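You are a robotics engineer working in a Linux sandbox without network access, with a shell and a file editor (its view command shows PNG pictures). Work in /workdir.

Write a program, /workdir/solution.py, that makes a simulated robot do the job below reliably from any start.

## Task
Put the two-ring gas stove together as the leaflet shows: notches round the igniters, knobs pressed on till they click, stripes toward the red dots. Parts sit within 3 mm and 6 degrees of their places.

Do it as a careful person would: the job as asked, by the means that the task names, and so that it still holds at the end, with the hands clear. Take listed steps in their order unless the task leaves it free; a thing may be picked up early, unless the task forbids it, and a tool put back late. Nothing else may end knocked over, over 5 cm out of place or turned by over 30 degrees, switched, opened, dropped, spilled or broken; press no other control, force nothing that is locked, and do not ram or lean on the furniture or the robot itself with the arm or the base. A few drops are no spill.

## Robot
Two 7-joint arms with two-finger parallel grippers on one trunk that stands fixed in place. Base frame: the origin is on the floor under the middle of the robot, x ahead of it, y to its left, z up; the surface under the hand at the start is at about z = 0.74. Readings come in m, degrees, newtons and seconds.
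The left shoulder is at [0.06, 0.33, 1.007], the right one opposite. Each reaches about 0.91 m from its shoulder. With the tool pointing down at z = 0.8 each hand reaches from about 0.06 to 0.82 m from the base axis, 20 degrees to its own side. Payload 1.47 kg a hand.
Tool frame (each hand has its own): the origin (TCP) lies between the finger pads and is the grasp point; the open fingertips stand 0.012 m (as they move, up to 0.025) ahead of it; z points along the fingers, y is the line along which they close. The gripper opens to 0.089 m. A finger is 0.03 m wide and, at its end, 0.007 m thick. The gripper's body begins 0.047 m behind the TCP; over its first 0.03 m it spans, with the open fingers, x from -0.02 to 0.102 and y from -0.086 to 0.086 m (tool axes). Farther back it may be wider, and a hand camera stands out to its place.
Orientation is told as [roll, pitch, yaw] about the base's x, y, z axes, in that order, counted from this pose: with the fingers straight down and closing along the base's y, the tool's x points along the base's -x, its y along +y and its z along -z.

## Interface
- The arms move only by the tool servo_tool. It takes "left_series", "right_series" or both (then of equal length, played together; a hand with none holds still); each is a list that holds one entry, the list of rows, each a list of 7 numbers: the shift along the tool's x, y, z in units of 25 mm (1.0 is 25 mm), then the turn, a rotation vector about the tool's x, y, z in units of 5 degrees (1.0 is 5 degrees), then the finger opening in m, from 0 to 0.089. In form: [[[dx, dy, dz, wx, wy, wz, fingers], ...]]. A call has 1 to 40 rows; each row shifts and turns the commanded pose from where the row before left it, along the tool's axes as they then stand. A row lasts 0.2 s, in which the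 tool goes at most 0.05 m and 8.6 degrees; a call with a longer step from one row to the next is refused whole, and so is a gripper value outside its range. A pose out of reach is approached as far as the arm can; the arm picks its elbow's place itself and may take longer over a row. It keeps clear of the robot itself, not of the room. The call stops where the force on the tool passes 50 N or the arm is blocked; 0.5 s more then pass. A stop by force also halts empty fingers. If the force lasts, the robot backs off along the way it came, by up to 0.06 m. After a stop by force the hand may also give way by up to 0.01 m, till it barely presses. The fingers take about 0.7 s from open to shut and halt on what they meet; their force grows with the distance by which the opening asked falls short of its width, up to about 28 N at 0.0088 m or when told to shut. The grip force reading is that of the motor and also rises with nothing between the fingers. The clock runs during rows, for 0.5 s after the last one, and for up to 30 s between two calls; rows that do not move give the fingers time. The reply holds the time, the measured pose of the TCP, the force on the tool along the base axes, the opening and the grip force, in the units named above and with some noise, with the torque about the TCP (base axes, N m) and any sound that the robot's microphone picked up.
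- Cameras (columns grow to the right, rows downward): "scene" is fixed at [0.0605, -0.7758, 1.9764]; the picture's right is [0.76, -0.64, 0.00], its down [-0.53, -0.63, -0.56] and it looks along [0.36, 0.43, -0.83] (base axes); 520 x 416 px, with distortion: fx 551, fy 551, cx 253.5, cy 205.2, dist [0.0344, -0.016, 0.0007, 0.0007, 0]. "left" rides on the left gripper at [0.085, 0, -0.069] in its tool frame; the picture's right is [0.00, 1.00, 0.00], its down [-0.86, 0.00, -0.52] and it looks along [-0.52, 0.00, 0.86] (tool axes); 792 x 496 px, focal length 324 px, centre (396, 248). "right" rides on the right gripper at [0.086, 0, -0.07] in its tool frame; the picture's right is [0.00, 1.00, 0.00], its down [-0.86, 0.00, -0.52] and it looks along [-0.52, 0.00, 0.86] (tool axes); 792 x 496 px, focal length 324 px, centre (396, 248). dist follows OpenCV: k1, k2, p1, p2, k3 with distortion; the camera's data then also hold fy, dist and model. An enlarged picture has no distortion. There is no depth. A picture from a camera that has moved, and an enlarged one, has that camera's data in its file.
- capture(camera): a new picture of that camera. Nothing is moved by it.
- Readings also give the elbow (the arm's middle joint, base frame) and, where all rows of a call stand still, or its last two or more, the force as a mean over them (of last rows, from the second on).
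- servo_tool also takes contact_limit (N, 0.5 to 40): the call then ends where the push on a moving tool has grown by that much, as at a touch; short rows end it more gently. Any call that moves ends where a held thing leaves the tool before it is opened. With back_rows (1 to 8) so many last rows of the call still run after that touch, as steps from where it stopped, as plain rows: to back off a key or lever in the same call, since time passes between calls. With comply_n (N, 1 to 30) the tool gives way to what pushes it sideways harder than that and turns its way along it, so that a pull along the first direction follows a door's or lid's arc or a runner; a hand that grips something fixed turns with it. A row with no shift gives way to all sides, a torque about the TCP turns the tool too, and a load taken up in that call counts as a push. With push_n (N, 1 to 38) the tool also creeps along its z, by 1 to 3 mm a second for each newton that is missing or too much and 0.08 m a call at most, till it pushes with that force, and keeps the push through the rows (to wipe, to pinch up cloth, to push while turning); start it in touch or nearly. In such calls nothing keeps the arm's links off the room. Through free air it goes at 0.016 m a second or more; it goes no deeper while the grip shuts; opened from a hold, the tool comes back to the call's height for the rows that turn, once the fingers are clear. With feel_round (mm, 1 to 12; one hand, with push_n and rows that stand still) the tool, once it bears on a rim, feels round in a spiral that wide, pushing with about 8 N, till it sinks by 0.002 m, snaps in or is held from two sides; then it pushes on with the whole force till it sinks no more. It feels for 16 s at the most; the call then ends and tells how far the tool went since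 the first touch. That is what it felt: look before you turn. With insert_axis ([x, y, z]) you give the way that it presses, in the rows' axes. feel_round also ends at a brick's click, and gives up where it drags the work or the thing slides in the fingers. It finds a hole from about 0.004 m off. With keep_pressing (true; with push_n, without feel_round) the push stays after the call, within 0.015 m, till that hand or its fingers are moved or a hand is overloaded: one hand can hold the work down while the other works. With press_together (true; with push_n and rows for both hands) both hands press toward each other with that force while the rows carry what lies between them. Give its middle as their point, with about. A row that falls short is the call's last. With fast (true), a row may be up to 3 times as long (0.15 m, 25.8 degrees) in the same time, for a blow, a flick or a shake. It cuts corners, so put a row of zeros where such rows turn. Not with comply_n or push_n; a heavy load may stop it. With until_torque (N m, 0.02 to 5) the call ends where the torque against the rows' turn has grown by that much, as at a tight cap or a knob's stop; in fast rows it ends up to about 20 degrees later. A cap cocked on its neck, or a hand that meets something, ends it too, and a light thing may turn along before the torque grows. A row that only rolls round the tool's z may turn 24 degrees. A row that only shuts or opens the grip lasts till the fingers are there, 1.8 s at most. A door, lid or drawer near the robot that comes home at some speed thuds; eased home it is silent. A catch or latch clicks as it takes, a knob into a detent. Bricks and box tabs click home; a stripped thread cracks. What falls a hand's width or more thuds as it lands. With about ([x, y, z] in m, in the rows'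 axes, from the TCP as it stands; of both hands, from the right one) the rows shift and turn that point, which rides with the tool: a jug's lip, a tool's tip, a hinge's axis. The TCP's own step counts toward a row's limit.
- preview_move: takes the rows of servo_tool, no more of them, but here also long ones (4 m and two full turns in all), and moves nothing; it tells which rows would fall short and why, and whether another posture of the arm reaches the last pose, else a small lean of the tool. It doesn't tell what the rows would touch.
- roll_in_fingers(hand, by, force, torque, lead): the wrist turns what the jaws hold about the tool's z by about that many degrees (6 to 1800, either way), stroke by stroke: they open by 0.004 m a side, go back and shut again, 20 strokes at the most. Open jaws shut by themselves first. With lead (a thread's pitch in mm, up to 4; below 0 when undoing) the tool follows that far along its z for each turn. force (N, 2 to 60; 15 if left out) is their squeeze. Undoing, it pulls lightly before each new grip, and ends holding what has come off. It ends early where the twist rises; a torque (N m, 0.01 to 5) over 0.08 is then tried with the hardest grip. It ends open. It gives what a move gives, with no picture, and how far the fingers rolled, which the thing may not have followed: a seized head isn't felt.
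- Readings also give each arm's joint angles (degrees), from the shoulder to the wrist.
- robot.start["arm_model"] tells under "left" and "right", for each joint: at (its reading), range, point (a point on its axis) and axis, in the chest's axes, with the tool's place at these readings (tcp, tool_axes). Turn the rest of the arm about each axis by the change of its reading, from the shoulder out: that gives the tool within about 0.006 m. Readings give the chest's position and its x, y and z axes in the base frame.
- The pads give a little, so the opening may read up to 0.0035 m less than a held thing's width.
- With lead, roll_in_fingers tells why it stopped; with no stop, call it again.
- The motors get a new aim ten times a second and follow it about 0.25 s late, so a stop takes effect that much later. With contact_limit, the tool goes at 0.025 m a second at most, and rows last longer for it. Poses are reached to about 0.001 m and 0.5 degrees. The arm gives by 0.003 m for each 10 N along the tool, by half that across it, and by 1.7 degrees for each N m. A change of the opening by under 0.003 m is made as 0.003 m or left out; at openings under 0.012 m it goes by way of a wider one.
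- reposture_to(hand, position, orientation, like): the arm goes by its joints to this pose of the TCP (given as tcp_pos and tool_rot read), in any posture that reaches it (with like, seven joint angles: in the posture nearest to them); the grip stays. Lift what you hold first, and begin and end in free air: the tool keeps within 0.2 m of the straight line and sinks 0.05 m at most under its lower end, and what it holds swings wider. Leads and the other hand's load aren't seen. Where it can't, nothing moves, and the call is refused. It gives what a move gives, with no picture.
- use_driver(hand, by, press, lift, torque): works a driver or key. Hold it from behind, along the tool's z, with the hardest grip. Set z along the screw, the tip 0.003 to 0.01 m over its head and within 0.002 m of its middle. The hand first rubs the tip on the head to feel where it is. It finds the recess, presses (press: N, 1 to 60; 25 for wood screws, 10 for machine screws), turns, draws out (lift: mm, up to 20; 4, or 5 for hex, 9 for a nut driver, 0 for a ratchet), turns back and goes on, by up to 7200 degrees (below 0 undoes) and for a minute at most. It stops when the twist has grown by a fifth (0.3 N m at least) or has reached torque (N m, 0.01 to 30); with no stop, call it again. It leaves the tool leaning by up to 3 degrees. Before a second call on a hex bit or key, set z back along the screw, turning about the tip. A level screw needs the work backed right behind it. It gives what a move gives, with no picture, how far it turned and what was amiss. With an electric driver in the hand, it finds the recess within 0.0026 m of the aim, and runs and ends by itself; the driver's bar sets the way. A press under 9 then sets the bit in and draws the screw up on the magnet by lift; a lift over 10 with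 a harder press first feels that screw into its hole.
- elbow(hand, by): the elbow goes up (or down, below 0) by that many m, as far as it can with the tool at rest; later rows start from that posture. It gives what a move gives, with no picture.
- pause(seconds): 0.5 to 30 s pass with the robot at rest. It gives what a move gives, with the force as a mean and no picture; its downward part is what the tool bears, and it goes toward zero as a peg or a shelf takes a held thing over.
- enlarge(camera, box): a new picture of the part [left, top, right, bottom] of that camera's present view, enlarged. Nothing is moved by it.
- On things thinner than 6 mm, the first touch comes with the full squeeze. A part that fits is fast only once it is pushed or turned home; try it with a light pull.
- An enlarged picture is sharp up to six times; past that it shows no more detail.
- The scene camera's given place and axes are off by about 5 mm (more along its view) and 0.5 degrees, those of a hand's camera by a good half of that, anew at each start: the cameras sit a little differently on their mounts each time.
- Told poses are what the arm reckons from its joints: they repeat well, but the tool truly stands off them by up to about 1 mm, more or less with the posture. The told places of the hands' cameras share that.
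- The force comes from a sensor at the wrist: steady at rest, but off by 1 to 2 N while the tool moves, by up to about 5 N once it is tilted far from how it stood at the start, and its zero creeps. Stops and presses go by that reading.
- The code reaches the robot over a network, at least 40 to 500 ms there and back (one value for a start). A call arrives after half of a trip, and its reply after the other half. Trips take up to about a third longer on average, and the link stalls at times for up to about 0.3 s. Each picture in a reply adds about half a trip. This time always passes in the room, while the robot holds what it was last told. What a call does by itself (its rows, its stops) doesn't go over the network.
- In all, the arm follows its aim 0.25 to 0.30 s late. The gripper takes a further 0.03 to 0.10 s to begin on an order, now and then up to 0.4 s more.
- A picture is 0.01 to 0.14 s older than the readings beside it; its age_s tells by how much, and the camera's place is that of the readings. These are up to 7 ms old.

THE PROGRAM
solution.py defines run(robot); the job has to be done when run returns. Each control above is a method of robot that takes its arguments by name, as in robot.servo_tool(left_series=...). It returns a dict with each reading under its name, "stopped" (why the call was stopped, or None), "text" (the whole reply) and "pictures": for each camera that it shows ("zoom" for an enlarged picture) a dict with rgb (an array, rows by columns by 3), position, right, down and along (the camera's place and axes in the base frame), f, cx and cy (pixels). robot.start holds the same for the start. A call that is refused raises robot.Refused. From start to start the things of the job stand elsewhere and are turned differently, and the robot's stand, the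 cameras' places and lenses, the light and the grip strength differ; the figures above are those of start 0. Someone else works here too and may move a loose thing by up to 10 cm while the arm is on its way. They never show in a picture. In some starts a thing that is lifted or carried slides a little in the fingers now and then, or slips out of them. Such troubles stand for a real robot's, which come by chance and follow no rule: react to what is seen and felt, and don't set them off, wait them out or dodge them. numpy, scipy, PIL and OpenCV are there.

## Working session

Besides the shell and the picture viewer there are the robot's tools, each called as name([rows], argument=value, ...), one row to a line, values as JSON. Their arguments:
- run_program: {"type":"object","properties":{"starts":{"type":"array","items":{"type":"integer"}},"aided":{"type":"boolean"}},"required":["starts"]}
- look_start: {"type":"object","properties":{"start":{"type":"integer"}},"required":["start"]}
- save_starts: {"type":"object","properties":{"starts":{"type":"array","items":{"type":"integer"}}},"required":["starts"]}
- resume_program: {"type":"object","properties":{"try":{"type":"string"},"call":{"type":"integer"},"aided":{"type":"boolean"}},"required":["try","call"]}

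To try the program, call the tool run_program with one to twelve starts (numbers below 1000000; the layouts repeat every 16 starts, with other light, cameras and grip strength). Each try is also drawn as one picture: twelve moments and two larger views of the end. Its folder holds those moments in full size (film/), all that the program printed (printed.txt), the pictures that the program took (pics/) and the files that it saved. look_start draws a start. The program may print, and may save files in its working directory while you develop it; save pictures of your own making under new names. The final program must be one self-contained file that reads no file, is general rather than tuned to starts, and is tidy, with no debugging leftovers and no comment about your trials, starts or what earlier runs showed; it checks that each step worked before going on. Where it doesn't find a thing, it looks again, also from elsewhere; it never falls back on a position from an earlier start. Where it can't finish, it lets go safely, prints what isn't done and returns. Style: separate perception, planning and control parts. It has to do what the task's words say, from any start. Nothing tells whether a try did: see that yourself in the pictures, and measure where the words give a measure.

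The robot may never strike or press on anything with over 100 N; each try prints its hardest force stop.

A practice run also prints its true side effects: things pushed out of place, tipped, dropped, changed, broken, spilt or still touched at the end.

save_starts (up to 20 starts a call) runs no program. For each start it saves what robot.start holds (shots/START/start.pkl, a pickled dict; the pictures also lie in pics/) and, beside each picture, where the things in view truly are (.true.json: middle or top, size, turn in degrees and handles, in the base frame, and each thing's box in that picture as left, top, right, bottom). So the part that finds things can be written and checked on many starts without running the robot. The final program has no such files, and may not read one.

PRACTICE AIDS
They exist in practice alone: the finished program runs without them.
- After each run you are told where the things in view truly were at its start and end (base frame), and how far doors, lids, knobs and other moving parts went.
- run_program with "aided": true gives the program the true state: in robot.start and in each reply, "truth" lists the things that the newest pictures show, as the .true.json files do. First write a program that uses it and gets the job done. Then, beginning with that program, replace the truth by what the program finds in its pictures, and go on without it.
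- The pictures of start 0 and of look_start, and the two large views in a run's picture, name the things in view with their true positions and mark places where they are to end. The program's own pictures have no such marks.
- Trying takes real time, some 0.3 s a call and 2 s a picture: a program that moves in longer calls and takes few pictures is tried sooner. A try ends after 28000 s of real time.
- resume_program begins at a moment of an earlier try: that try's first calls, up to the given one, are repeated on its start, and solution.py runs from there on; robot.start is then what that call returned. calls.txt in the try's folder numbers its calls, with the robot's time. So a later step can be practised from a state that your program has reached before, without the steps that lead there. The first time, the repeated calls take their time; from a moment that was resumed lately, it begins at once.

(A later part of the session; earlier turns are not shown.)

```bash
cd /workdir && cat src/e_control.py
```

```text
# ======================================================================================
# Control
# ======================================================================================

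class Arm:
    """One arm with its gripper and camera. Its load is the part that it holds, as a body in the tool's frame."""

    ROW_SHIFT, ROW_TURN, ROW_TIME, ROWS_A_CALL = 0.025, 5.0, 0.2, 40
    TOUCH = 4.5

    def __init__(self, robot, side):
        self.robot, self.side = robot, side
        self.build = ArmBuild(robot.start, side)
        self.opening, self.load, self.held_width, self.heard_click = OPEN, None, 0.0, False
        self._read(robot.start)
        picture = robot.start["pictures"][side]
        axes = Rotation.from_matrix(np.column_stack([picture[name] for name in ("right", "down", "along")]))
        self.lens = View(picture, inverse(self.pose) @ frame(picture["position"], axes.as_matrix()))

    def _read(self, reply):
        side = self.side
        self.pose = frame(reply[f"{side}_tcp_pos"]) @ turn("xyz", reply[f"{side}_tool_rot"]) @ FINGERS_DOWN
        self.width, self.joints = reply[f"{side}_grip_width"], reply[f"{side}_joint angles"]
        self.stopped, self.at_rest = reply["stopped"], False
        self.heard_click |= any(sound in reply["text"] for sound in ("snap", "click"))

    def _call(self, control, **arguments):
        try:
            return getattr(self.robot, control)(**arguments)
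        except self.robot.Refused as refusal:
            raise Setback(f"the robot refused: {refusal}") from refusal

    @property
    def mount(self):
        return self.lens.pose

    @property
    def holds(self):
        return self.load is not None and self.width > self.held_width / 2

    @property
    def held(self):
        """The load, in the base frame."""
        return Body(self.load.shape, self.pose @ self.load.pose)

    @property
    def bodies(self):
        """The hand and what it holds."""
        return [hand_at(self.pose, self.width)] + ([self.held] if self.holds else [])

    # ---- pictures

    def _come_to_rest(self):
        """The arm creeps on for a moment after a move, and a picture comes without readings of its own."""
        if not self.at_rest:
            self._read(self._call("pause", seconds=0.5))
            self.at_rest = True
            self._check_load()

    def _view(self, picture):
        return View(picture, self.pose @ self.mount, [Body(Shape(boxes=finger_boxes(self.width)), self.pose)])

    def capture(self):
        self._come_to_rest()
        return self._view(self._call("capture", camera=self.side)["pictures"][self.side])

    def enlarge(self, body, margin=0.009):
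        """A picture that the body fills, with a margin round it."""
        self._come_to_rest()
        pixels, depth = self.lens.project(carried(inverse(self.pose) @ body.pose, body.shape.points))
        size, low, high = self.lens.size, pixels.min(0), pixels.max(0)
        half = size / 2 * np.clip(((high - low + 2 * margin * self.lens.f / depth.min()) / size).max(), 1 / 6, 1)
        middle = np.clip((low + high) / 2, half, size - half)
        box = [int(round(value)) for value in (*(middle - half), *(middle + half))]
        return self._view(self._call("enlarge", camera=self.side, box=box)["pictures"]["zoom"])

    # ---- moves

    def _rows(self, goals, speed):
        """Rows for the straight ways from the measured pose through the goals."""
        rows, here = [], self.pose
        for goal in goals:
            for pose in between(here, goal, speed * self.ROW_TIME, 5.0):
                shift, rotation = (inverse(here) @ pose)[:3, 3], rotation_between(here, pose)
                rows.append([*(shift / self.ROW_SHIFT).tolist(), *(rotation / self.ROW_TURN).tolist(), self.opening])
                here = pose
        return rows

    def _still(self, count):
        return [[0, 0, 0, 0, 0, 0, self.opening]] * count

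    def _play(self, rows, **options):
        for first in range(0, len(rows), self.ROWS_A_CALL):
            series = {f"{self.side}_series": [rows[first:first + self.ROWS_A_CALL]]}
            self._read(self._call("servo_tool", **series, **options))
            if self.stopped:
                break
        self._check_load()

    def _check_load(self):
        if self.load is not None and not self.holds:
            raise Setback("it slipped out of the fingers")

    def _check_arrival(self, goal):
        if self.stopped or math.dist(self.pose[:3, 3], goal[:3, 3]) > 6 * MM:
            raise Setback(f"the {self.side} hand didn't get where it was sent ({self.stopped or 'out of reach'})")

    def move(self, *goals, speed=0.1):
        """Go a short way through free air, in straight lines."""
        self._play(self._rows(goals, speed) + self._still(1))
        self._check_arrival(goals[-1])

    def reposture(self, pose):
        """Go through free air by the joints, into the plain posture."""
        orientation = Rotation.from_matrix((pose @ FINGERS_DOWN)[:3, :3]).as_euler("xyz", degrees=True)
        self._read(self._call("reposture_to", hand=self.side, position=pose[:3, 3].tolist(),
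                              orientation=orientation.tolist(), like=self.build.joints_for(pose).tolist()))
        self._check_load()
        self._check_arrival(pose)

    def feel_to(self, *goals, speed=0.025, force=TOUCH):
        """Go through the goals till something pushes back with that force. Returns whether something did."""
        self._play(self._rows(goals, speed), contact_limit=force)
        return bool(self.stopped)

    def trim(self, goal):
        """Take out the sideways miss that friction in the joints has left."""
        for _ in range(3):
            if apart(self.pose, goal) < 0.35 * MM or self.feel_to(goal):
                break

    def push_down(self, by, force=TOUCH, speed=0.008):
        return self.feel_to(raised(self.pose, -by), speed=speed, force=force)

    def height_over(self, place):
        return self.held.pose[2, 3] - place[2, 3]

    def lower(self, place, height, sink):
        """Bring the load over its place at that height of the tool, and lower it till it bears; over the
        last stretch, by which it sinks into the place, slowly."""
        tool = place @ inverse(self.load.pose)
        self.move(raised(self.pose, height - self.pose[2, 3]), raised(tool, height - tool[2, 3]), speed=0.08)
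        if not self.feel_to(raised(tool, sink + 2 * MM)):
            self.trim(raised(tool, sink + 2 * MM))
            self.push_down(self.height_over(place) + 4 * MM)

    def press_home(self):
        """Press the load down till it clicks, or else till it withstands a light pull."""
        for force in (24, 34):
            self.push_down(0.02, force, speed=0.005)
            if self.heard_click or self.feel_to(raised(self.pose, 5 * MM), speed=0.003):
                return
        raise Setback("it doesn't click home")

    def feel_round(self):
        """Press the load lightly down and search in a small spiral till it sinks."""
        self._play(self._still(5), push_n=8, feel_round=3, insert_axis=(-self.pose[2, :3]).tolist())

    def set_opening(self, opening):
        self.opening, self.load = float(min(opening, OPEN)), None
        self._play(self._still(2))

    def grasp(self, body, grip):
        """Feel in from the stand-off pose of a grip, and close the fingers on the body."""
        tool = body.pose @ grip.tool
        if not self.feel_to(backed_off(tool, 0.045), backed_off(tool, 0.012)):
            self.feel_to(tool, speed=0.015)
        if math.dist(self.pose[:3, 3], tool[:3, 3]) > 2.5 * MM:
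            raise Setback("the fingers met something on the way in")
        too_deep = (inverse(tool) @ self.pose)[2, 3]
        self.set_opening(0)
        if abs(self.width - grip.width) > 1.5 * MM + 0.04 * grip.width:
            raise Setback(f"the fingers closed to {self.width / MM:.1f} mm instead of {grip.width / MM:.1f}")
        self.load = Body(body.shape, inverse(grip.tool @ frame((0, 0, too_deep))))
        self.held_width, self.heard_click = self.width, False

    def let_go(self):
        """Open the fingers a little and draw them back."""
        self.set_opening(max(self.opening, self.width + RELEASE))
        self.move(backed_off(self.pose, 0.015), backed_off(self.pose), speed=0.08)
```

```bash
cd /workdir && cat src/a_geometry.py src/b_shapes.py
```

```text
"""Put a two-ring gas stove together, in the order of its leaflet.

Parts of this file: geometry, shapes of the things, perception, planning, control, and the job.
Poses are 4x4 matrices in the base frame; lengths are in m and angles in degrees, except in the
tables of shapes, which are in mm.
"""
import itertools
import math
from dataclasses import dataclass, field, replace
from functools import cached_property, lru_cache

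import cv2
import numpy as np
from scipy.optimize import least_squares
from scipy.spatial.transform import Rotation

MM = 0.001


class Setback(Exception):
    """A step didn't work; it can be tried again after a new look."""


# ======================================================================================
# Geometry
# ======================================================================================

def frame(position=(0, 0, 0), rotation=np.eye(3)):
    pose = np.eye(4)
    pose[:3, :3], pose[:3, 3] = rotation, position
    return pose


def turn(axis, degrees):
    return frame(rotation=Rotation.from_euler(axis, degrees, degrees=True).as_matrix())


def inverse(pose):
    return frame(-pose[:3, :3].T @ pose[:3, 3], pose[:3, :3].T)


def carried(pose, points):
    return np.asarray(points) @ pose[:3, :3].T + pose[:3, 3]


def moved(pose, by):
    return frame(by) @ pose


def raised(pose, by):
    return moved(pose, (0, 0, by))


def level(position, yaw=0.0):
    return frame(position) @ turn("z", yaw)


def yaw_of(pose):
    return math.degrees(math.atan2(pose[1, 0] - pose[0, 1], pose[0, 0] + pose[1, 1]))


def tilt_of(pose):
    return math.degrees(math.acos(min(1.0, pose[2, 2])))


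def bearing(vector):
    return math.degrees(math.atan2(vector[1], vector[0]))


def wrapped(degrees, period=360.0):
    return (degrees + period / 2) % period - period / 2


def apart(a, b):
    """Distance between two poses, seen from above."""
    return float(np.linalg.norm(a[:2, 3] - b[:2, 3]))


def rotation_between(a, b):
    """Rotation vector, in degrees and in a's axes, that turns pose a into pose b."""
    return Rotation.from_matrix(a[:3, :3].T @ b[:3, :3]).as_rotvec(degrees=True)


def is_near(a, b, distance, degrees):
    return math.dist(a[:3, 3], b[:3, 3]) < distance and np.linalg.norm(rotation_between(a, b)) < degrees


def circle(radius, count):
    angles = np.linspace(0, 2 * np.pi, count, endpoint=False)
    return radius * np.c_[np.cos(angles), np.sin(angles), np.zeros(count)]


def halfway(a, b):
    return level((a[:3, 3] + b[:3, 3]) / 2, yaw_of(a) + wrapped(yaw_of(b) - yaw_of(a)) / 2)


FINGERS_DOWN = frame(rotation=np.diag([-1.0, 1.0, -1.0]))


def tool_pose(position, yaw, pitch=0.0):
    """The tool pointing down, then pitched about its closing line (camera side up) and yawed."""
    return level(position, yaw) @ turn("y", pitch) @ FINGERS_DOWN


# ======================================================================================
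# Shapes: edges to look for, and solids that hide things and must not be hit
# ======================================================================================

class Shape:
    """circles: (r, z[, x, y]); lines: (from, to); tubes: (inner r, outer r, z0, z1[, x, y]);
    boxes: (low corner, high corner). All in mm. Lines are the marks that show the yaw."""

    def __init__(self, circles=(), lines=(), tubes=(), boxes=(), spacing=2.5, line_spacing=2.5):
        points, tangents = [np.zeros((0, 3))], [np.zeros((0, 3))]
        for radius, z, x, y in ((*entry, 0, 0)[:4] for entry in circles):
            outward = circle(1, max(16, int(2 * np.pi * radius / spacing)))
            points.append(radius * outward + (x, y, z))
            tangents.append(np.cross((0, 0, 1), outward))
        round_count = sum(map(len, points))
        for start, end in np.array(lines, float).reshape(-1, 2, 3):
            length = np.linalg.norm(end - start)
            count = max(2, int(length / line_spacing))
            points.append(start + np.outer((np.arange(count) + 0.5) / count, end - start))
            tangents.append(np.tile((end - start) / length, (count, 1)))
        self.points, self.tangents = np.vstack(points) * MM, np.vstack(tangents)
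        self.is_mark = np.arange(len(self.points)) >= round_count
        self.tubes = np.array([(*tube, 0, 0)[:6] for tube in tubes], float).reshape(-1, 6) * MM
        self.boxes = np.array(boxes, float).reshape(-1, 2, 3) * MM

    @cached_property
    def probes(self):
        """The points that are tested against other solids."""
        return np.vstack([self.points, *(list(itertools.product(*np.linspace(*box, 3).T)) for box in self.boxes)])

    @cached_property
    def filling(self):
        """Points spread evenly through the solids."""
        points = np.random.default_rng(0).uniform(self.probes.min(0), self.probes.max(0), (4000, 3))
        return points[self.distance(points) < 0][:200]

    @cached_property
    def middle(self):
        return (self.probes.min(0) + self.probes.max(0)) / 2

    @cached_property
    def radius(self):
        return float(np.linalg.norm(self.probes - self.middle, axis=1).max())

    def distance(self, points):
        """Distance from points, in the shape's frame, to the nearest solid; below 0 inside."""
        nearest = np.full(points.shape[:-1], np.inf)
        gaps = [np.maximum(low - points, points - high) for low, high in self.boxes]
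        for inner, outer, z0, z1, x, y in self.tubes:
            r, z = np.hypot(points[..., 0] - x, points[..., 1] - y), points[..., 2]
            radial = np.maximum(r - outer, inner - r) if inner else r - outer
            gaps.append(np.stack([radial, np.maximum(z0 - z, z - z1)], -1))
        for gap in gaps:
            outside = np.linalg.norm(np.maximum(gap, 0), axis=-1)
            nearest = np.minimum(nearest, outside + np.minimum(gap.max(-1), 0))
        return nearest

    def top(self, points):
        """The height of the solids over each point; minus infinity beside them and at a box's rounded brim."""
        heights = np.full(points.shape[:-1], -np.inf)
        for low, high in self.boxes:
            over = ((points > low + 4 * MM) & (points < high - 4 * MM))[..., :2].all(-1)
            heights[over] = np.maximum(heights[over], high[2])
        for inner, outer, _, z1, x, y in self.tubes:
            r = np.hypot(points[..., 0] - x, points[..., 1] - y)
            over = (r >= inner) & (r < outer)
            heights[over] = np.maximum(heights[over], z1)
        return heights

    def hides(self, points, eye, skin):
        """Which points the solids, grown by skin, hide from the eye (all in the shape's frame)."""
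        rays = eye - points
        rays[np.abs(rays) < 1e-9] = 1e-9
        first = 1.2 * MM / np.linalg.norm(rays, axis=1)
        hidden = np.zeros(len(points), bool)
        for low, high in self.boxes:
            a, b = (low - skin - points) / rays, (high + skin - points) / rays
            hidden |= np.maximum(np.minimum(a, b).max(1), first) < np.minimum(np.maximum(a, b).min(1), 1)
        for inner, outer, z0, z1, x, y in self.tubes:
            a, b = (z0 - skin - points[:, 2]) / rays[:, 2], (z1 + skin - points[:, 2]) / rays[:, 2]
            enter, leave = np.maximum(np.minimum(a, b), first), np.minimum(np.maximum(a, b), 1)
            start, way = points[:, :2] - (x, y), rays[:, :2]
            closest = np.clip(-(start * way).sum(1) / (way * way).sum(1), enter, leave)
            radii = np.array([np.linalg.norm(start + way * t[:, None], axis=1) for t in (enter, leave, closest)])
            hidden |= (enter < leave) & (radii.min(0) < outer + skin) & (radii.max(0) > inner - skin)
        return hidden


def outline(x0, x1, y0, y1, z):
    corners = [(x0, y0, z), (x1, y0, z), (x1, y1, z), (x0, y1, z)]
    return list(zip(corners, corners[1:] + corners[:1]))


def quartered(pairs):
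    """Pairs of points, repeated in the four quarter turns about z."""
    turns = [turn("z", 90 * i)[:3, :3] for i in range(4)]
    return [np.array(pair) @ rotation.T for pair in pairs for rotation in turns]


def dish_shape():
    return Shape(circles=[(58, 13), (55.85, 13), (31.9, 2), (53, 2)], spacing=4,
                 tubes=[(31.9, 55.85, 0, 2), (55.85, 58, 3, 13)])


def head_shape(radius, spigot, bore, notch):
    rim = radius - 0.7
    shape = Shape(circles=[(radius, 0.4), (radius - 0.25, 12), (spigot - 0.1, 12), (spigot - 0.1, 16.7), (bore, 17)],
                  lines=[((notch, -3.5, 12), (notch, 3.5, 12))]
                  + [((notch, y, 12), (rim, y, 12)) for y in (-3.5, 3.5)], line_spacing=0.5,
                  tubes=[(bore, radius, 0, 12), (bore, spigot, 12, 17)])
    keep = shape.is_mark | (shape.points[:, 0] < notch * MM) | (np.abs(shape.points[:, 1]) > 4 * MM)
    shape.points, shape.tangents, shape.is_mark = shape.points[keep], shape.tangents[keep], shape.is_mark[keep]
    return shape


def ring_shape(radius, bore):
    return Shape(circles=[(radius, 11), (radius, 0), (bore + 1, 11), (bore, 10), (bore, 1)], spacing=2,
                 tubes=[(bore, radius, 0, 11)])


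def lid_shape(radius):
    return Shape(circles=[(radius, 0), (radius, 6.8), (radius - 2.3, 0), (radius - 3.55, 0.4)], spacing=1.5,
                 tubes=[(0, radius, 0, 6.8)])


def support_shape():
    arm = [((32, y, z), (66, y, z)) for y in (-1.9, 1.9) for z in (38, 46)]
    post = [((x, y, 9), (x, y, top)) for y in (-1.9, 1.9) for x, top in ((60, 38), (66, 46))]
    prongs = quartered([((32, -1.9, 38), (66, 1.9, 46)), ((60, -1.9, 8), (66, 1.9, 38))])
    return Shape(circles=[(63.9, 0), (63.9, 8), (60.1, 8), (60.1, 0)], lines=quartered(arm + post), spacing=5,
                 line_spacing=4, tubes=[(60.1, 63.9, 0, 8)], boxes=[(p.min(0), p.max(0)) for p in prongs])


def knob_shape():
    foot = [((-14, y, 13), (14, y, 13)) for y in (-5.5, 5.5)]
    return Shape(circles=[(16.9, 0), (16.9, 12.5), (3.6, 0)], spacing=1.5, line_spacing=1.5,
                 lines=outline(2, 15, -1.5, 1.5, 26) + outline(-15.7, 15.7, -5.2, 5.2, 25.3) + foot,
                 tubes=[(0, 16.9, 0, 12.6)], boxes=[((-15.7, -5.2, 12.6), (15.7, 5.2, 25.3))])


def seat_shape(spigot, igniter):
    """A burner's seat on the stove; the igniter stands on its -x side."""
    return Shape(circles=[(30.9, 0), (30.9, 2), (29.3, 3.5), (spigot, 3.5), (spigot, 12), (spigot - 0.6, 12.5),
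                          (spigot - 4, 12.2), (2.2, 18, -igniter, 0)],
                 tubes=[(0, 30.9, 0, 2), (0, 29.3, 2, 3.5), (spigot - 4, spigot, 3.5, 12.2),
                        (0, 2.2, 3.5, 18.5, -igniter, 0)])


# The stove's frame: on its top, midway between the red dots; x to the back, y to the large burner.
BURNER_Y = {"large": 93.0, "small": -93.0}
SEAT_X, STEM_X = 96.5, -25.2
STOVE_HEIGHT = 56.5
ROUGH_TABLE_HEIGHT = 0.74
DOTS = np.array([(0, y, 0) for y in BURNER_Y.values()]) * MM
STOVE = Shape(circles=[(r, z, x, y) for y in BURNER_Y.values()
                       for r, z, x in ((30.9, 2, SEAT_X), (9, 2, STEM_X), (4, 0, 0))],
              lines=outline(-55, 201, -188, 188, -1), line_spacing=12,
              boxes=[((-57, -190, -STOVE_HEIGHT), (203, 190, 0)), ((203, -140, -45), (218, -110, -15))])
SEATS = {"large": seat_shape(12, 26.7), "small": seat_shape(8, 21.2)}
STEM = Shape(circles=[(9, 0), (9, 2), (3, 2), (3, 13.2), (2.1, 14.4), (4, 0, -STEM_X, 0)], spacing=1,
             tubes=[(0, 9, 0, 2), (0, 3, 2, 13.4)])
BOARD = Shape(lines=outline(-165, 165, -122.5, 122.5, 8.8), line_spacing=4, boxes=[((-165, -122.5, 0), (165, 122.5, 8.8))])
BOARD_HEIGHT = 8.8 * MM
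TABLE = Shape(boxes=[((0, -2000, -40), (2000, 2000, 0))])
WALL = Shape(boxes=[((-10, -2000, 0), (500, 2000, 2500))])
# The leaflet leans back on a stand; its frame is at the middle of its front foot.
LEAFLET = Shape(lines=[((-6, y, 0), (90, y, 270)) for y in (-216, 216)] + [((90, -216, 270), (90, 216, 270))],
                line_spacing=10, boxes=[((16 * i - 6, -216, 44 * i), (193, 216, 44 * i + 50)) for i in range(6)])


# Ways in which a part can come to lie, each as the tilts to try.
FLAT, LEANING, ON_ITS_SIDE, OVERTURNED = (0,), (16, 32), (90,), (131, 148, 164, 180)
TIPPED = 55.0


@dataclass(frozen=True, eq=False)
class Kind:
    """A kind of part. period: the turn after which it looks the same (0 if round); seat: the height of its
    foot over the stove's top once it is in place; sink: how far it goes down into or over what takes it;
    usual_match: the share of its edges that a picture shows as a rule; lies: how it can lie after a fall."""
    name: str
    shape: Shape
    finish: str
    period: float
    seat: float
    sink: float
    usual_match: float
    lies: tuple = (FLAT, LEANING, ON_ITS_SIDE, OVERTURNED)


DISH = Kind("drip dish", dish_shape(), "metal", 0, 0, 4 * MM, 0.7, (FLAT, LEANING))
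HEADS = {size: Kind(f"{size} burner head", head_shape(*radii), "metal", 360, 3.5 * MM, 15 * MM, 0.55)
         for size, radii in (("large", (28.8, 15.9, 12.7, 23.6)), ("small", (23.4, 11.9, 8.7, 17.7)))}
RINGS = {size: Kind(f"{size} flame ring", ring_shape(*radii), "brass", 0, 15.5 * MM, 5 * MM, 0.67,
                    (FLAT, LEANING, ON_ITS_SIDE))
         for size, radii in (("large", (23.55, 16.6)), ("small", (18, 12.6)))}
LIDS = {size: Kind(f"{size} burner lid", lid_shape(radius), "enamel", 0, 22.3 * MM, 5 * MM, 0.72)
        for size, radius in (("large", 27.7), ("small", 22.28))}
SUPPORT = Kind("pan support", support_shape(), "enamel", 90, 0, 13 * MM, 0.54, (FLAT, LEANING))
KNOB = Kind("knob", knob_shape(), "plain", 360, 2.5 * MM, 12 * MM, 0.52)


@dataclass(eq=False)
class Body:
    """A shape at a pose."""
    shape: Shape
    pose: np.ndarray

    def distance(self, points):
        return self.shape.distance(carried(inverse(self.pose), points))

    def top(self, points):
        """The body's height over each point, as if it stood level."""
        return self.pose[2, 3] + self.shape.top(carried(inverse(level(self.pose[:3, 3], yaw_of(self.pose))), points))


# The hand, in its tool frame.
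OPEN = 0.089


def finger_tip(width):
    """How far the fingertips stand ahead of the TCP; the fingers swing on 55 mm links."""
    return math.sqrt(0.055 ** 2 - (width / 2 - 0.009) ** 2) - 0.030


def finger_boxes(width):
    gap, tip = width / 2 / MM, finger_tip(width) / MM
    finger = [((-15, gap, tip - 45), (15, gap + 7, tip)), ((-9, gap + 7, tip - 50), (9, gap + 14, tip - 8)),
              ((-18, gap, -47), (18, gap + 36, tip - 42))]
    return finger + [((low[0], -high[1], low[2]), (high[0], -low[1], high[2])) for low, high in finger]


@lru_cache
def hand_shape(width):
    """Fingers, links, camera, body and wrist; all but the fingers with some room to spare."""
    span = max(width / 2 / MM + 46, 62)
    boxes = [((-24, -span, -85), (24, span, -44)), ((50, -28, -150), (112, 28, -43)),
             ((-65, -65, -150), (60, 65, -80))]
    return Shape(circles=[(120, -200), (120, -320)], spacing=25, boxes=finger_boxes(width) + boxes,
                 tubes=[(0, 65, -200, -150), (0, 120, -320, -200)])
```

```bash
cd /workdir && cat src/d_planning.py
```

```text
# ======================================================================================
# Planning
# ======================================================================================

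class ArmBuild:
    """An arm's kinematics. Its plain posture has the third joint at zero, that is, the elbow up."""

    FREE_JOINTS = [0, 1, 3, 4, 5, 6]

    def __init__(self, start, side):
        model = start["arm_model"][side]
        chest = frame(start["chest position"], np.array(start["chest axes"]).T)
        self.points, self.axes = carried(chest, model["point"]), np.array(model["axis"]) @ chest[:3, :3].T
        self.axes /= np.linalg.norm(self.axes, axis=1, keepdims=True)
        self.tool = chest @ frame(model["tcp"], Rotation.from_matrix(np.array(model["tool_axes"]).T).as_matrix())
        self.readings, self.ranges = np.array(model["at"]), np.array(model["range"])
        self.outward = 1 if side == "left" else -1
        self.shoulder = self.points[1]
        self.stretch = math.dist(self.points[3], self.shoulder) + math.dist(self.points[5], self.points[3]) - 8 * MM
        wrist = carried(inverse(self.tool), self.points[5])
        self.hand_length, self.wrist_offset = -wrist[2], math.hypot(*wrist[:2])

    def _to_wrist(self, pose):
        return pose[:3, 3] - self.hand_length * pose[:3, 2] - self.shoulder

    def reserve(self, pose):
        """How much farther the arm could stretch at this tool pose."""
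        wrist = self._to_wrist(pose)
        along = wrist @ pose[:3, 2]
        across = math.sqrt(max(wrist @ wrist - along ** 2, 0)) - self.wrist_offset
        return self.stretch - math.hypot(along, across)

    def spin(self, pose):
        """The tool's yaw against the arm's direction: 180 with the camera on the far side, where the
        last joint is mid-range; 0 and 360 lie beyond that joint's ends."""
        return (yaw_of(pose @ FINGERS_DOWN) - bearing(self._to_wrist(pose))) % 360

    def bearing_of(self, point):
        return bearing(np.asarray(point) - self.shoulder)

    def forward(self, joints):
        """The tool's pose, and each joint's point and axis, at these joint angles."""
        turns = Rotation.from_rotvec(self.axes * (joints - self.readings)[:, None], degrees=True).as_matrix()
        motion, points, axes = np.eye(4), [], []
        for point, axis, rotation in zip(self.points, self.axes, turns):
            points.append(carried(motion, point))
            axes.append(motion[:3, :3] @ axis)
            motion = motion @ frame(point - rotation @ point, rotation)
        return motion @ self.tool, np.array(points), np.array(axes)

    def joints_for(self, pose):
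        """The joint angles of the plain posture for a tool pose; None where it has none."""
        if self.reserve(pose) < 5 * MM:
            return None
        first = bearing(self._to_wrist(pose)) * np.sign(self.axes[0, 2])
        last = (180 - self.spin(pose)) * np.sign(self.axes[6] @ self.tool[:3, 2])
        joints = np.array([first, 10, 0, 100, 0, 60, last], float)
        for _ in range(30):
            tool, points, axes = self.forward(joints)
            miss = np.r_[pose[:3, 3] - tool[:3, 3], Rotation.from_matrix(pose[:3, :3] @ tool[:3, :3].T).as_rotvec()]
            if np.abs(miss).max() < 1e-4:
                joints[6] = wrapped(joints[6])
                room = np.minimum(joints - self.ranges[:, 0], self.ranges[:, 1] - joints)
                return joints if room.min() > 8 and joints[5] > 12 and abs(joints[4]) < 130 else None
            jacobian = np.c_[np.cross(axes, tool[:3, 3] - points), axes][self.FREE_JOINTS].T
            step = np.degrees(np.linalg.solve(jacobian.T @ jacobian + 1e-6 * np.eye(6), jacobian.T @ miss))
            joints[self.FREE_JOINTS] += step * min(1, 25 / np.abs(step).max())
        return None


def between(start, goal, step, step_turn):
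    """Poses on the straight way to the goal."""
    way, rotation = goal[:3, 3] - start[:3, 3], rotation_between(start, goal)
    count = max(1, math.ceil(max(np.linalg.norm(way) / step, np.linalg.norm(rotation) / step_turn)))
    return [frame(start[:3, 3] + way * t, start[:3, :3] @ Rotation.from_rotvec(rotation * t, degrees=True).as_matrix())
            for t in np.arange(1, count + 1) / count]


def gap(body, obstacles, enough=0.03):
    """The least distance from a body to the obstacles, up to what is enough."""
    probes, middle, least = carried(body.pose, body.shape.probes), carried(body.pose, body.shape.middle), enough
    for other in obstacles:
        if other.distance(middle) < body.shape.radius + least:
            least = min(least, other.distance(probes).min(), body.distance(carried(other.pose, other.shape.probes)).min())
    return least


def hand_at(tool, width):
    return Body(hand_shape(round(width, 3)), tool)


def room(tool, width, obstacles, load=None):
    """The gap round the hand at a tool pose, and round the load (a body in the tool's frame) that it holds."""
    moving = [hand_at(tool, width)] + ([Body(load.shape, tool @ load.pose)] if load else [])
    return min(gap(body, obstacles) for body in moving)


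# ---- ways through the air

TRAVEL_HEIGHTS, TRAVEL_ROOM, ELBOW_RADIUS = (0.87, 0.91, 0.96), 0.015, 0.15


def home_pose(build):
    return tool_pose((0.33, 0.36 * build.outward, 1.06), 180, 15)


def aloft(build, pose, height):
    """A pose at that height over this one, drawn in as far as the arm needs."""
    inward = (build.shoulder - pose[:3, 3]) * (1, 1, 0) / math.dist(build.shoulder[:2], pose[:2, 3])
    options = (moved(raised(pose, max(0, height - pose[2, 3])), inward * by) for by in (0, 0.03, 0.06, 0.1))
    return next((option for option in options if build.joints_for(option) is not None), pose)


def route(build, joints, start, goal, width, obstacles, load):
    """The poses through which an arm that moves by its joints gets to the goal without touching anything."""
    if build.joints_for(goal) is None:
        raise Setback("a pose is out of reach")
    walls = [body for body in obstacles if body.shape is WALL]

    def is_clear(first, last):
        if last is None:
            return False
        steps = [build.forward(angles) for angles in np.linspace(first, last, 6 + int(np.abs(last - first).max() / 6))]
        rooms = [room(tool, width, obstacles, load) for tool, _, _ in steps]
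        elbows = [wall.distance(points[3]) - ELBOW_RADIUS for _, points, _ in steps for wall in walls]
        return (min(rooms) > min(TRAVEL_ROOM, rooms[0] - 2 * MM, rooms[-1] - 2 * MM)
                and min(elbows, default=0) >= min([0, *elbows[:len(walls)]]))

    def ways():
        """Direct first, then ever higher; a load is kept as low as can be."""
        yield [goal]
        for height in TRAVEL_HEIGHTS if load else TRAVEL_HEIGHTS[-1:]:
            up, over = aloft(build, start, height), aloft(build, goal, height)
            yield from ([over, goal], [up, goal], [up, over, goal])
        yield [up, tool_pose((0.45, (start[1, 3] + goal[1, 3]) / 2, 1.03), 180, 10), over, goal]

    for poses in ways():
        postures = [np.array(joints)] + [build.joints_for(pose) for pose in poses]
        if all(is_clear(first, last) for first, last in zip(postures, postures[1:])):
            return poses
    raise Setback("there is no clear way for the arm")


# ---- where to look from

def looking_at(point, mount, yaw, pitch, distance, above=12.0):
    """Tool pose whose camera sees the point that many degrees above its axis, clear of the fingers."""
    camera = tool_pose((0, 0, 0), yaw, pitch) @ mount @ turn("x", above)
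    return tool_pose(point - carried(camera, (0, 0, distance)), yaw, pitch)


def survey_poses(build, mount, round_number):
    """High poses from which a camera sees its half of the table; each round, from slightly other places."""
    shift = (0.04 * (round_number % 2), -0.05 * (round_number % 3), 0)
    aims = [(0.45, 0.4, 29), (0.78, 0.4, 38), (0.76, 0.12, 38), (0.47, 0.12, 27)]
    poses = [looking_at(np.add((x, y, ROUGH_TABLE_HEIGHT), shift) * (1, build.outward, 1), mount, 180, pitch, 0.43)
             for x, y, pitch in aims]
    return [pose for pose in poses if build.joints_for(pose) is not None]


def calibration_poses(build, lens, stove, obstacles, count=6):
    """Tool poses, turned as differently as the arm allows, from which both red dots are seen."""
    def is_good(pose):
        view = View(lens.picture, pose @ lens.pose, [Body(Shape(boxes=finger_boxes(OPEN)), pose)])
        return (build.joints_for(pose) is not None and view.sees(carried(stove, DOTS), 0.012).all()
                and room(pose, OPEN, obstacles) > 0.025)

    options = list(filter(is_good, (looking_at(stove[:3, 3], lens.pose, build.bearing_of(stove[:3, 3]) + spin, pitch, 0.24)
                                    for spin in range(100, 261, 20) for pitch in range(-12, 37, 8))))
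    chosen = options[:1]
    while 0 < len(chosen) < count:
        chosen.append(max(options, key=lambda pose: min(np.linalg.norm(rotation_between(pose, c)) for c in chosen)))
    return sorted(chosen, key=build.spin)


def poses_round(build, lens, point, obstacles, count=3):
    """Tool poses from which the camera looks down on a point from sides as different as the arm allows."""
    def is_good(pose):
        screens = [body for body in obstacles if body.shape in (STOVE, LEAFLET)]
        return (build.joints_for(pose) is not None and room(pose, OPEN, obstacles) > 0.025
                and lens.placed(pose @ mount).sees(point + circle(5 * MM, 4) + (0, 0, 8 * MM), others=screens).all())

    mount = lens.pose
    options = list(filter(is_good, (looking_at(point, mount, build.bearing_of(point) + spin, pitch, 0.26)
                                    for spin in range(100, 261, 40) for pitch in range(-2, 59, 12))))
    spreads = {chosen: min(apart(options[a] @ mount, options[b] @ mount) for a, b in itertools.combinations(chosen, 2))
               for chosen in itertools.combinations(range(len(options)), count)}
    return [options[index] for index in max(spreads, key=spreads.get, default=())]


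def look_pose(build, mount, point, width, obstacles, variant=0):
    """A pose for a close look down on a point; each variant turns the camera another way."""
    spins = np.roll([180, 140, 220, 100, 260], -variant)
    for distance, spin, pitch in itertools.product((0.25, 0.31), spins, (20, 10, 30, 0, 40)):
        pose = looking_at(point, mount, build.bearing_of(point) + spin, pitch, distance)
        if build.joints_for(pose) is not None and room(pose, width, obstacles) > 0.02:
            return pose
    return None


# ---- grips

@dataclass(frozen=True, eq=False)
class Grip:
    """The tool's pose in a part's frame, the width of what the jaws close on, and their opening before."""
    tool: np.ndarray
    width: float
    opening: float
    cost: float


def grips_at(spots, width, opening, heights, pitches, slide=0.0, cost=0.0):
    """Grips at spots (x, y, the tool's yaw), with the fingers' lowest corner at each height; all in mm.
    A pitched finger takes a round wall up to slide off its middle, toward its low corner."""
    grips = []
    for (x, y, yaw), height, pitch in itertools.product(spots, heights, pitches):
        off_middle = min(slide, 0.45 * abs(pitch))
        touch = np.array([x, y, height + (15 - off_middle) * math.sin(math.radians(abs(pitch)))]) * MM
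        tool = tool_pose(touch, yaw, pitch) @ frame((np.sign(pitch) * off_middle * MM, 0, -finger_tip(width * MM)))
        grips.append(Grip(tool, width * MM, opening * MM, cost + abs(pitch) / 12 + abs(height - heights[0]) / 2))
    return grips


@lru_cache
def grips_for(kind):
    """A dish is taken by its rim, a support by a prong, a knob by its bar, and all else round the outside."""
    def round_about(radius, step, yaws):
        return [(radius * math.cos(math.radians(angle)), radius * math.sin(math.radians(angle)), angle + yaw)
                for angle in range(0, 360, step) for yaw in yaws]

    def up_to(limit):
        return range(-limit, limit + 1, 8)

    if kind is DISH:
        return grips_at(round_about(55.9, 15, (90, -90)), 4.2, 20, [4.5], up_to(16))
    if kind is SUPPORT:
        return grips_at(round_about(48, 90, (0, 180)), 4, 24, [31], up_to(32))
    width, all_round = 2 * kind.shape.tubes[0, 1] / MM, round_about(0, 10, (0,))
    if kind is KNOB:
        return (grips_at(round_about(0, 180, (0,)), 11, 24, [14.5, 17], up_to(24))
                + grips_at(all_round, width, width + 12, [4, 6], up_to(24), 10, cost=5))
    heights = [1.8, 3] if kind in LIDS.values() else [2.8, 5]
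    return (grips_at(all_round, width, width + 14, heights, up_to(40), 12)
            + grips_at(all_round, width, width + 7, heights[:1], up_to(16), 12, cost=2))


@lru_cache
def turning_grips(kind):
    """Grips round the outside, from the side or from below, which leave a part's top free for the other hand."""
    _, radius, low, high = kind.shape.tubes[0, :4]
    grips = []
    for yaw, pitch, depth in itertools.product(range(0, 360, 10), range(60, 301, 8), (-1, 1.6, 5)):
        touch = (0, 0, (low + high) / 2 - 8 * MM * abs(math.sin(math.radians(pitch))))
        tool = tool_pose(touch, yaw, pitch) @ frame((0, 0, depth * MM - finger_tip(2 * radius)))
        grips += [Grip(tool, 2 * radius, 2 * radius + spare * MM, cost + abs(pitch - 180) / 60 + (5 - depth) / 2)
                  for spare, cost in ((14, 0), (7, 2))]
    return grips


# ---- picking and placing

STAND_OFF, RELEASE = 0.07, 0.012


def backed_off(tool, by=STAND_OFF):
    return tool @ frame((0, 0, -by))


def strain(build, tool):
    """How awkward a tool pose is for the arm; infinite out of reach."""
    reserve = build.reserve(tool)
    if reserve < 10 * MM or tilt_of(tool @ FINGERS_DOWN) > 60:
        return math.inf
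    return tilt_of(tool @ FINGERS_DOWN) / 20 + ((build.spin(tool) - 180) / 110) ** 2 + max(0, 0.035 - reserve) / 0.012


def crowding(build, tool, widths, obstacles):
    """What it costs to have things close to the hand as it works at a pose; infinite if it can't."""
    if any(build.joints_for(pose) is None for pose in (tool, backed_off(tool), raised(tool, STAND_OFF))):
        return math.inf
    least, least_above = (min(room(pose, width, obstacles) for width in widths) for pose in (tool, raised(tool, 4 * MM)))
    return max(0, 5.5 - least_above / MM) + 3 * max(0, 1.5 - least / MM) if least > 0 else math.inf


def cheapest(options, further_cost):
    """The option (cost, thing) with about the least sum of its cost and its further cost, as (sum, thing).
    The longer the search lasts, the less it asks for."""
    best = (math.inf, None)
    for count, (cost, thing) in enumerate(sorted(options, key=lambda option: option[0])):
        if cost + 0.02 * count >= best[0]:
            break
        best = min(best, (cost + further_cost(thing), thing), key=lambda option: option[0])
    return best


def alike(kind, pose):
    """The poses in which a part looks the same as in this one."""
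    return [pose @ turn("z", yaw) for yaw in range(0, 360, kind.period or 15)]


def hover_pose(build, tool, width, load, obstacles):
    """A pose above and beside the placing pose from which the camera sees past the load, with a clear
    way across; None if there is none."""
    camera_side = tool[:3, 0] * (1, 1, 0) / np.linalg.norm(tool[:2, 0])
    aside = -camera_side * (load.shape.tubes[:, 1].max() + 0.02)
    for height in (0.025, 0.035, 0.045, 0.06, 0.075):
        way = [moved(raised(tool, height), aside * share) for share in (1, 0.66, 0.33, 0)]
        if build.joints_for(way[0]) is not None and min(room(pose, width, obstacles, load) for pose in way) > 7 * MM:
            return way[0]
    return None


def plan_placing(build, load, width, places, obstacles):
    """The best of the places for a load (a body in the tool's frame), as (cost, place)."""
    def further_cost(place):
        tool = place @ inverse(load.pose)
        cost = crowding(build, tool, (width, width + RELEASE), obstacles)
        return cost if cost < math.inf and hover_pose(build, tool, width, load, obstacles) is not None else math.inf

    return cheapest([(strain(build, place @ inverse(load.pose)), place) for place in places], further_cost)


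def plan_grip(build, part, grips, places, obstacles, shunned):
    """The best of the grips with which an arm can take a part and, if there are places, bring it to one of them,
    as (cost, grip). Tool poses like the shunned ones cost more."""
    def first_cost(grip):
        tool = part.pose @ grip.tool
        repeats = sum(is_near(tool, pose, 0.025, 25) for pose in shunned)
        return grip.cost + strain(build, tool) + least_placing[grip] + repeats ** 2

    def further_cost(grip):
        cost = crowding(build, part.pose @ grip.tool, (grip.width, grip.opening), obstacles)
        if cost < math.inf and places:
            load = Body(part.kind.shape, inverse(grip.tool))
            cost += plan_placing(build, load, grip.width, places, obstacles)[0] - least_placing[grip]
        return cost

    grips = [grip for grip in grips if strain(build, part.pose @ grip.tool) < math.inf]
    least_placing = {grip: min((strain(build, place @ grip.tool) for place in places), default=0) for grip in grips}
    return cheapest([(first_cost(grip), grip) for grip in grips], further_cost)


def free_places(build, scene, part):
    """The part turned every way on a level spot that has room for it and for an arm's hand,
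    near the middle of what both arms reach."""
    radius = part.kind.shape.tubes[:, 1].max()
    spots = scene.spots(scene.fixtures())[::4, ::4].reshape(-1, 3)
    under, beside = (scene.ground(spots[:, None] + circle(ring, 16)) - spots[:, 2:] for ring in (radius + 0.015, 0.11))
    usable = (under == 0).all(1) & (beside < 0.02).all(1) & (spots[:, 0] > scene.table_map.front + radius + 0.02)
    usable &= np.linalg.norm(spots[:, :2] - build.shoulder[:2], axis=1) < 0.66
    standing = [body for body in scene.bodies(part) if len(body.shape.tubes) or body.shape in (LEAFLET, WALL)]
    space = np.min([body.distance(spots + (0, 0, 5 * MM)) for body in standing], 0) - radius
    merit = np.minimum(space, 0.04) - 0.1 * np.linalg.norm(spots[:, :2] - (0.55, 0), axis=1)
    return [level(spots[np.where(usable, merit, -np.inf).argmax()], yaw) for yaw in range(0, 360, 30)]


# ---- handing over

def meeting_cost(build, tool, widths, obstacles):
    """What it costs to have things close to the hand where it meets the other one; infinite if it can't."""
    if any(build.joints_for(pose) is None for pose in (tool, backed_off(tool))):
        return math.inf
    least = min(room(tool, width, obstacles) for width in widths)
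    return max(0, 6 - least / MM) + abs(build.joints_for(tool)[6]) / 100 if least > MM else math.inf


def plan_taking(build, kind, pose, obstacles):
    """The best grip with which an arm can take a part that is held out at that pose, as (cost, grip)."""
    straight = [grip for grip in grips_for(kind) if tilt_of(grip.tool @ FINGERS_DOWN) < 1]
    return cheapest([(grip.cost, grip) for grip in straight],
                    lambda grip: meeting_cost(build, pose @ grip.tool, (grip.width, grip.opening), obstacles))


def plan_offering(giver, taker, kind, load, width, obstacles):
    """The best tool pose at which one arm holds out its load with the top toward the other, as (cost, pose)."""
    def further_cost(tool):
        if room(tool, width, obstacles, load) < 0.025 or meeting_cost(giver, tool, [width], []) == math.inf:
            return math.inf
        hands = [hand_at(tool, width), hand_at(tool, width + RELEASE)]
        return plan_taking(taker, kind, tool @ load.pose, obstacles + hands)[0]

    options = []
    for height, lean, spin in itertools.product((0.92, 0.96, 1.0), (90, 60), range(15, 360, 30)):
        tool = frame((0.56, 0, height)) @ turn("x", lean * giver.outward) @ turn("z", spin) @ inverse(load.pose)
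        joints = giver.joints_for(tool)
        if joints is not None:
            options.append((50 * (height - 0.92) + (abs(joints[4]) + abs(joints[6])) / 100, tool))
    return cheapest(options, further_cost)
```

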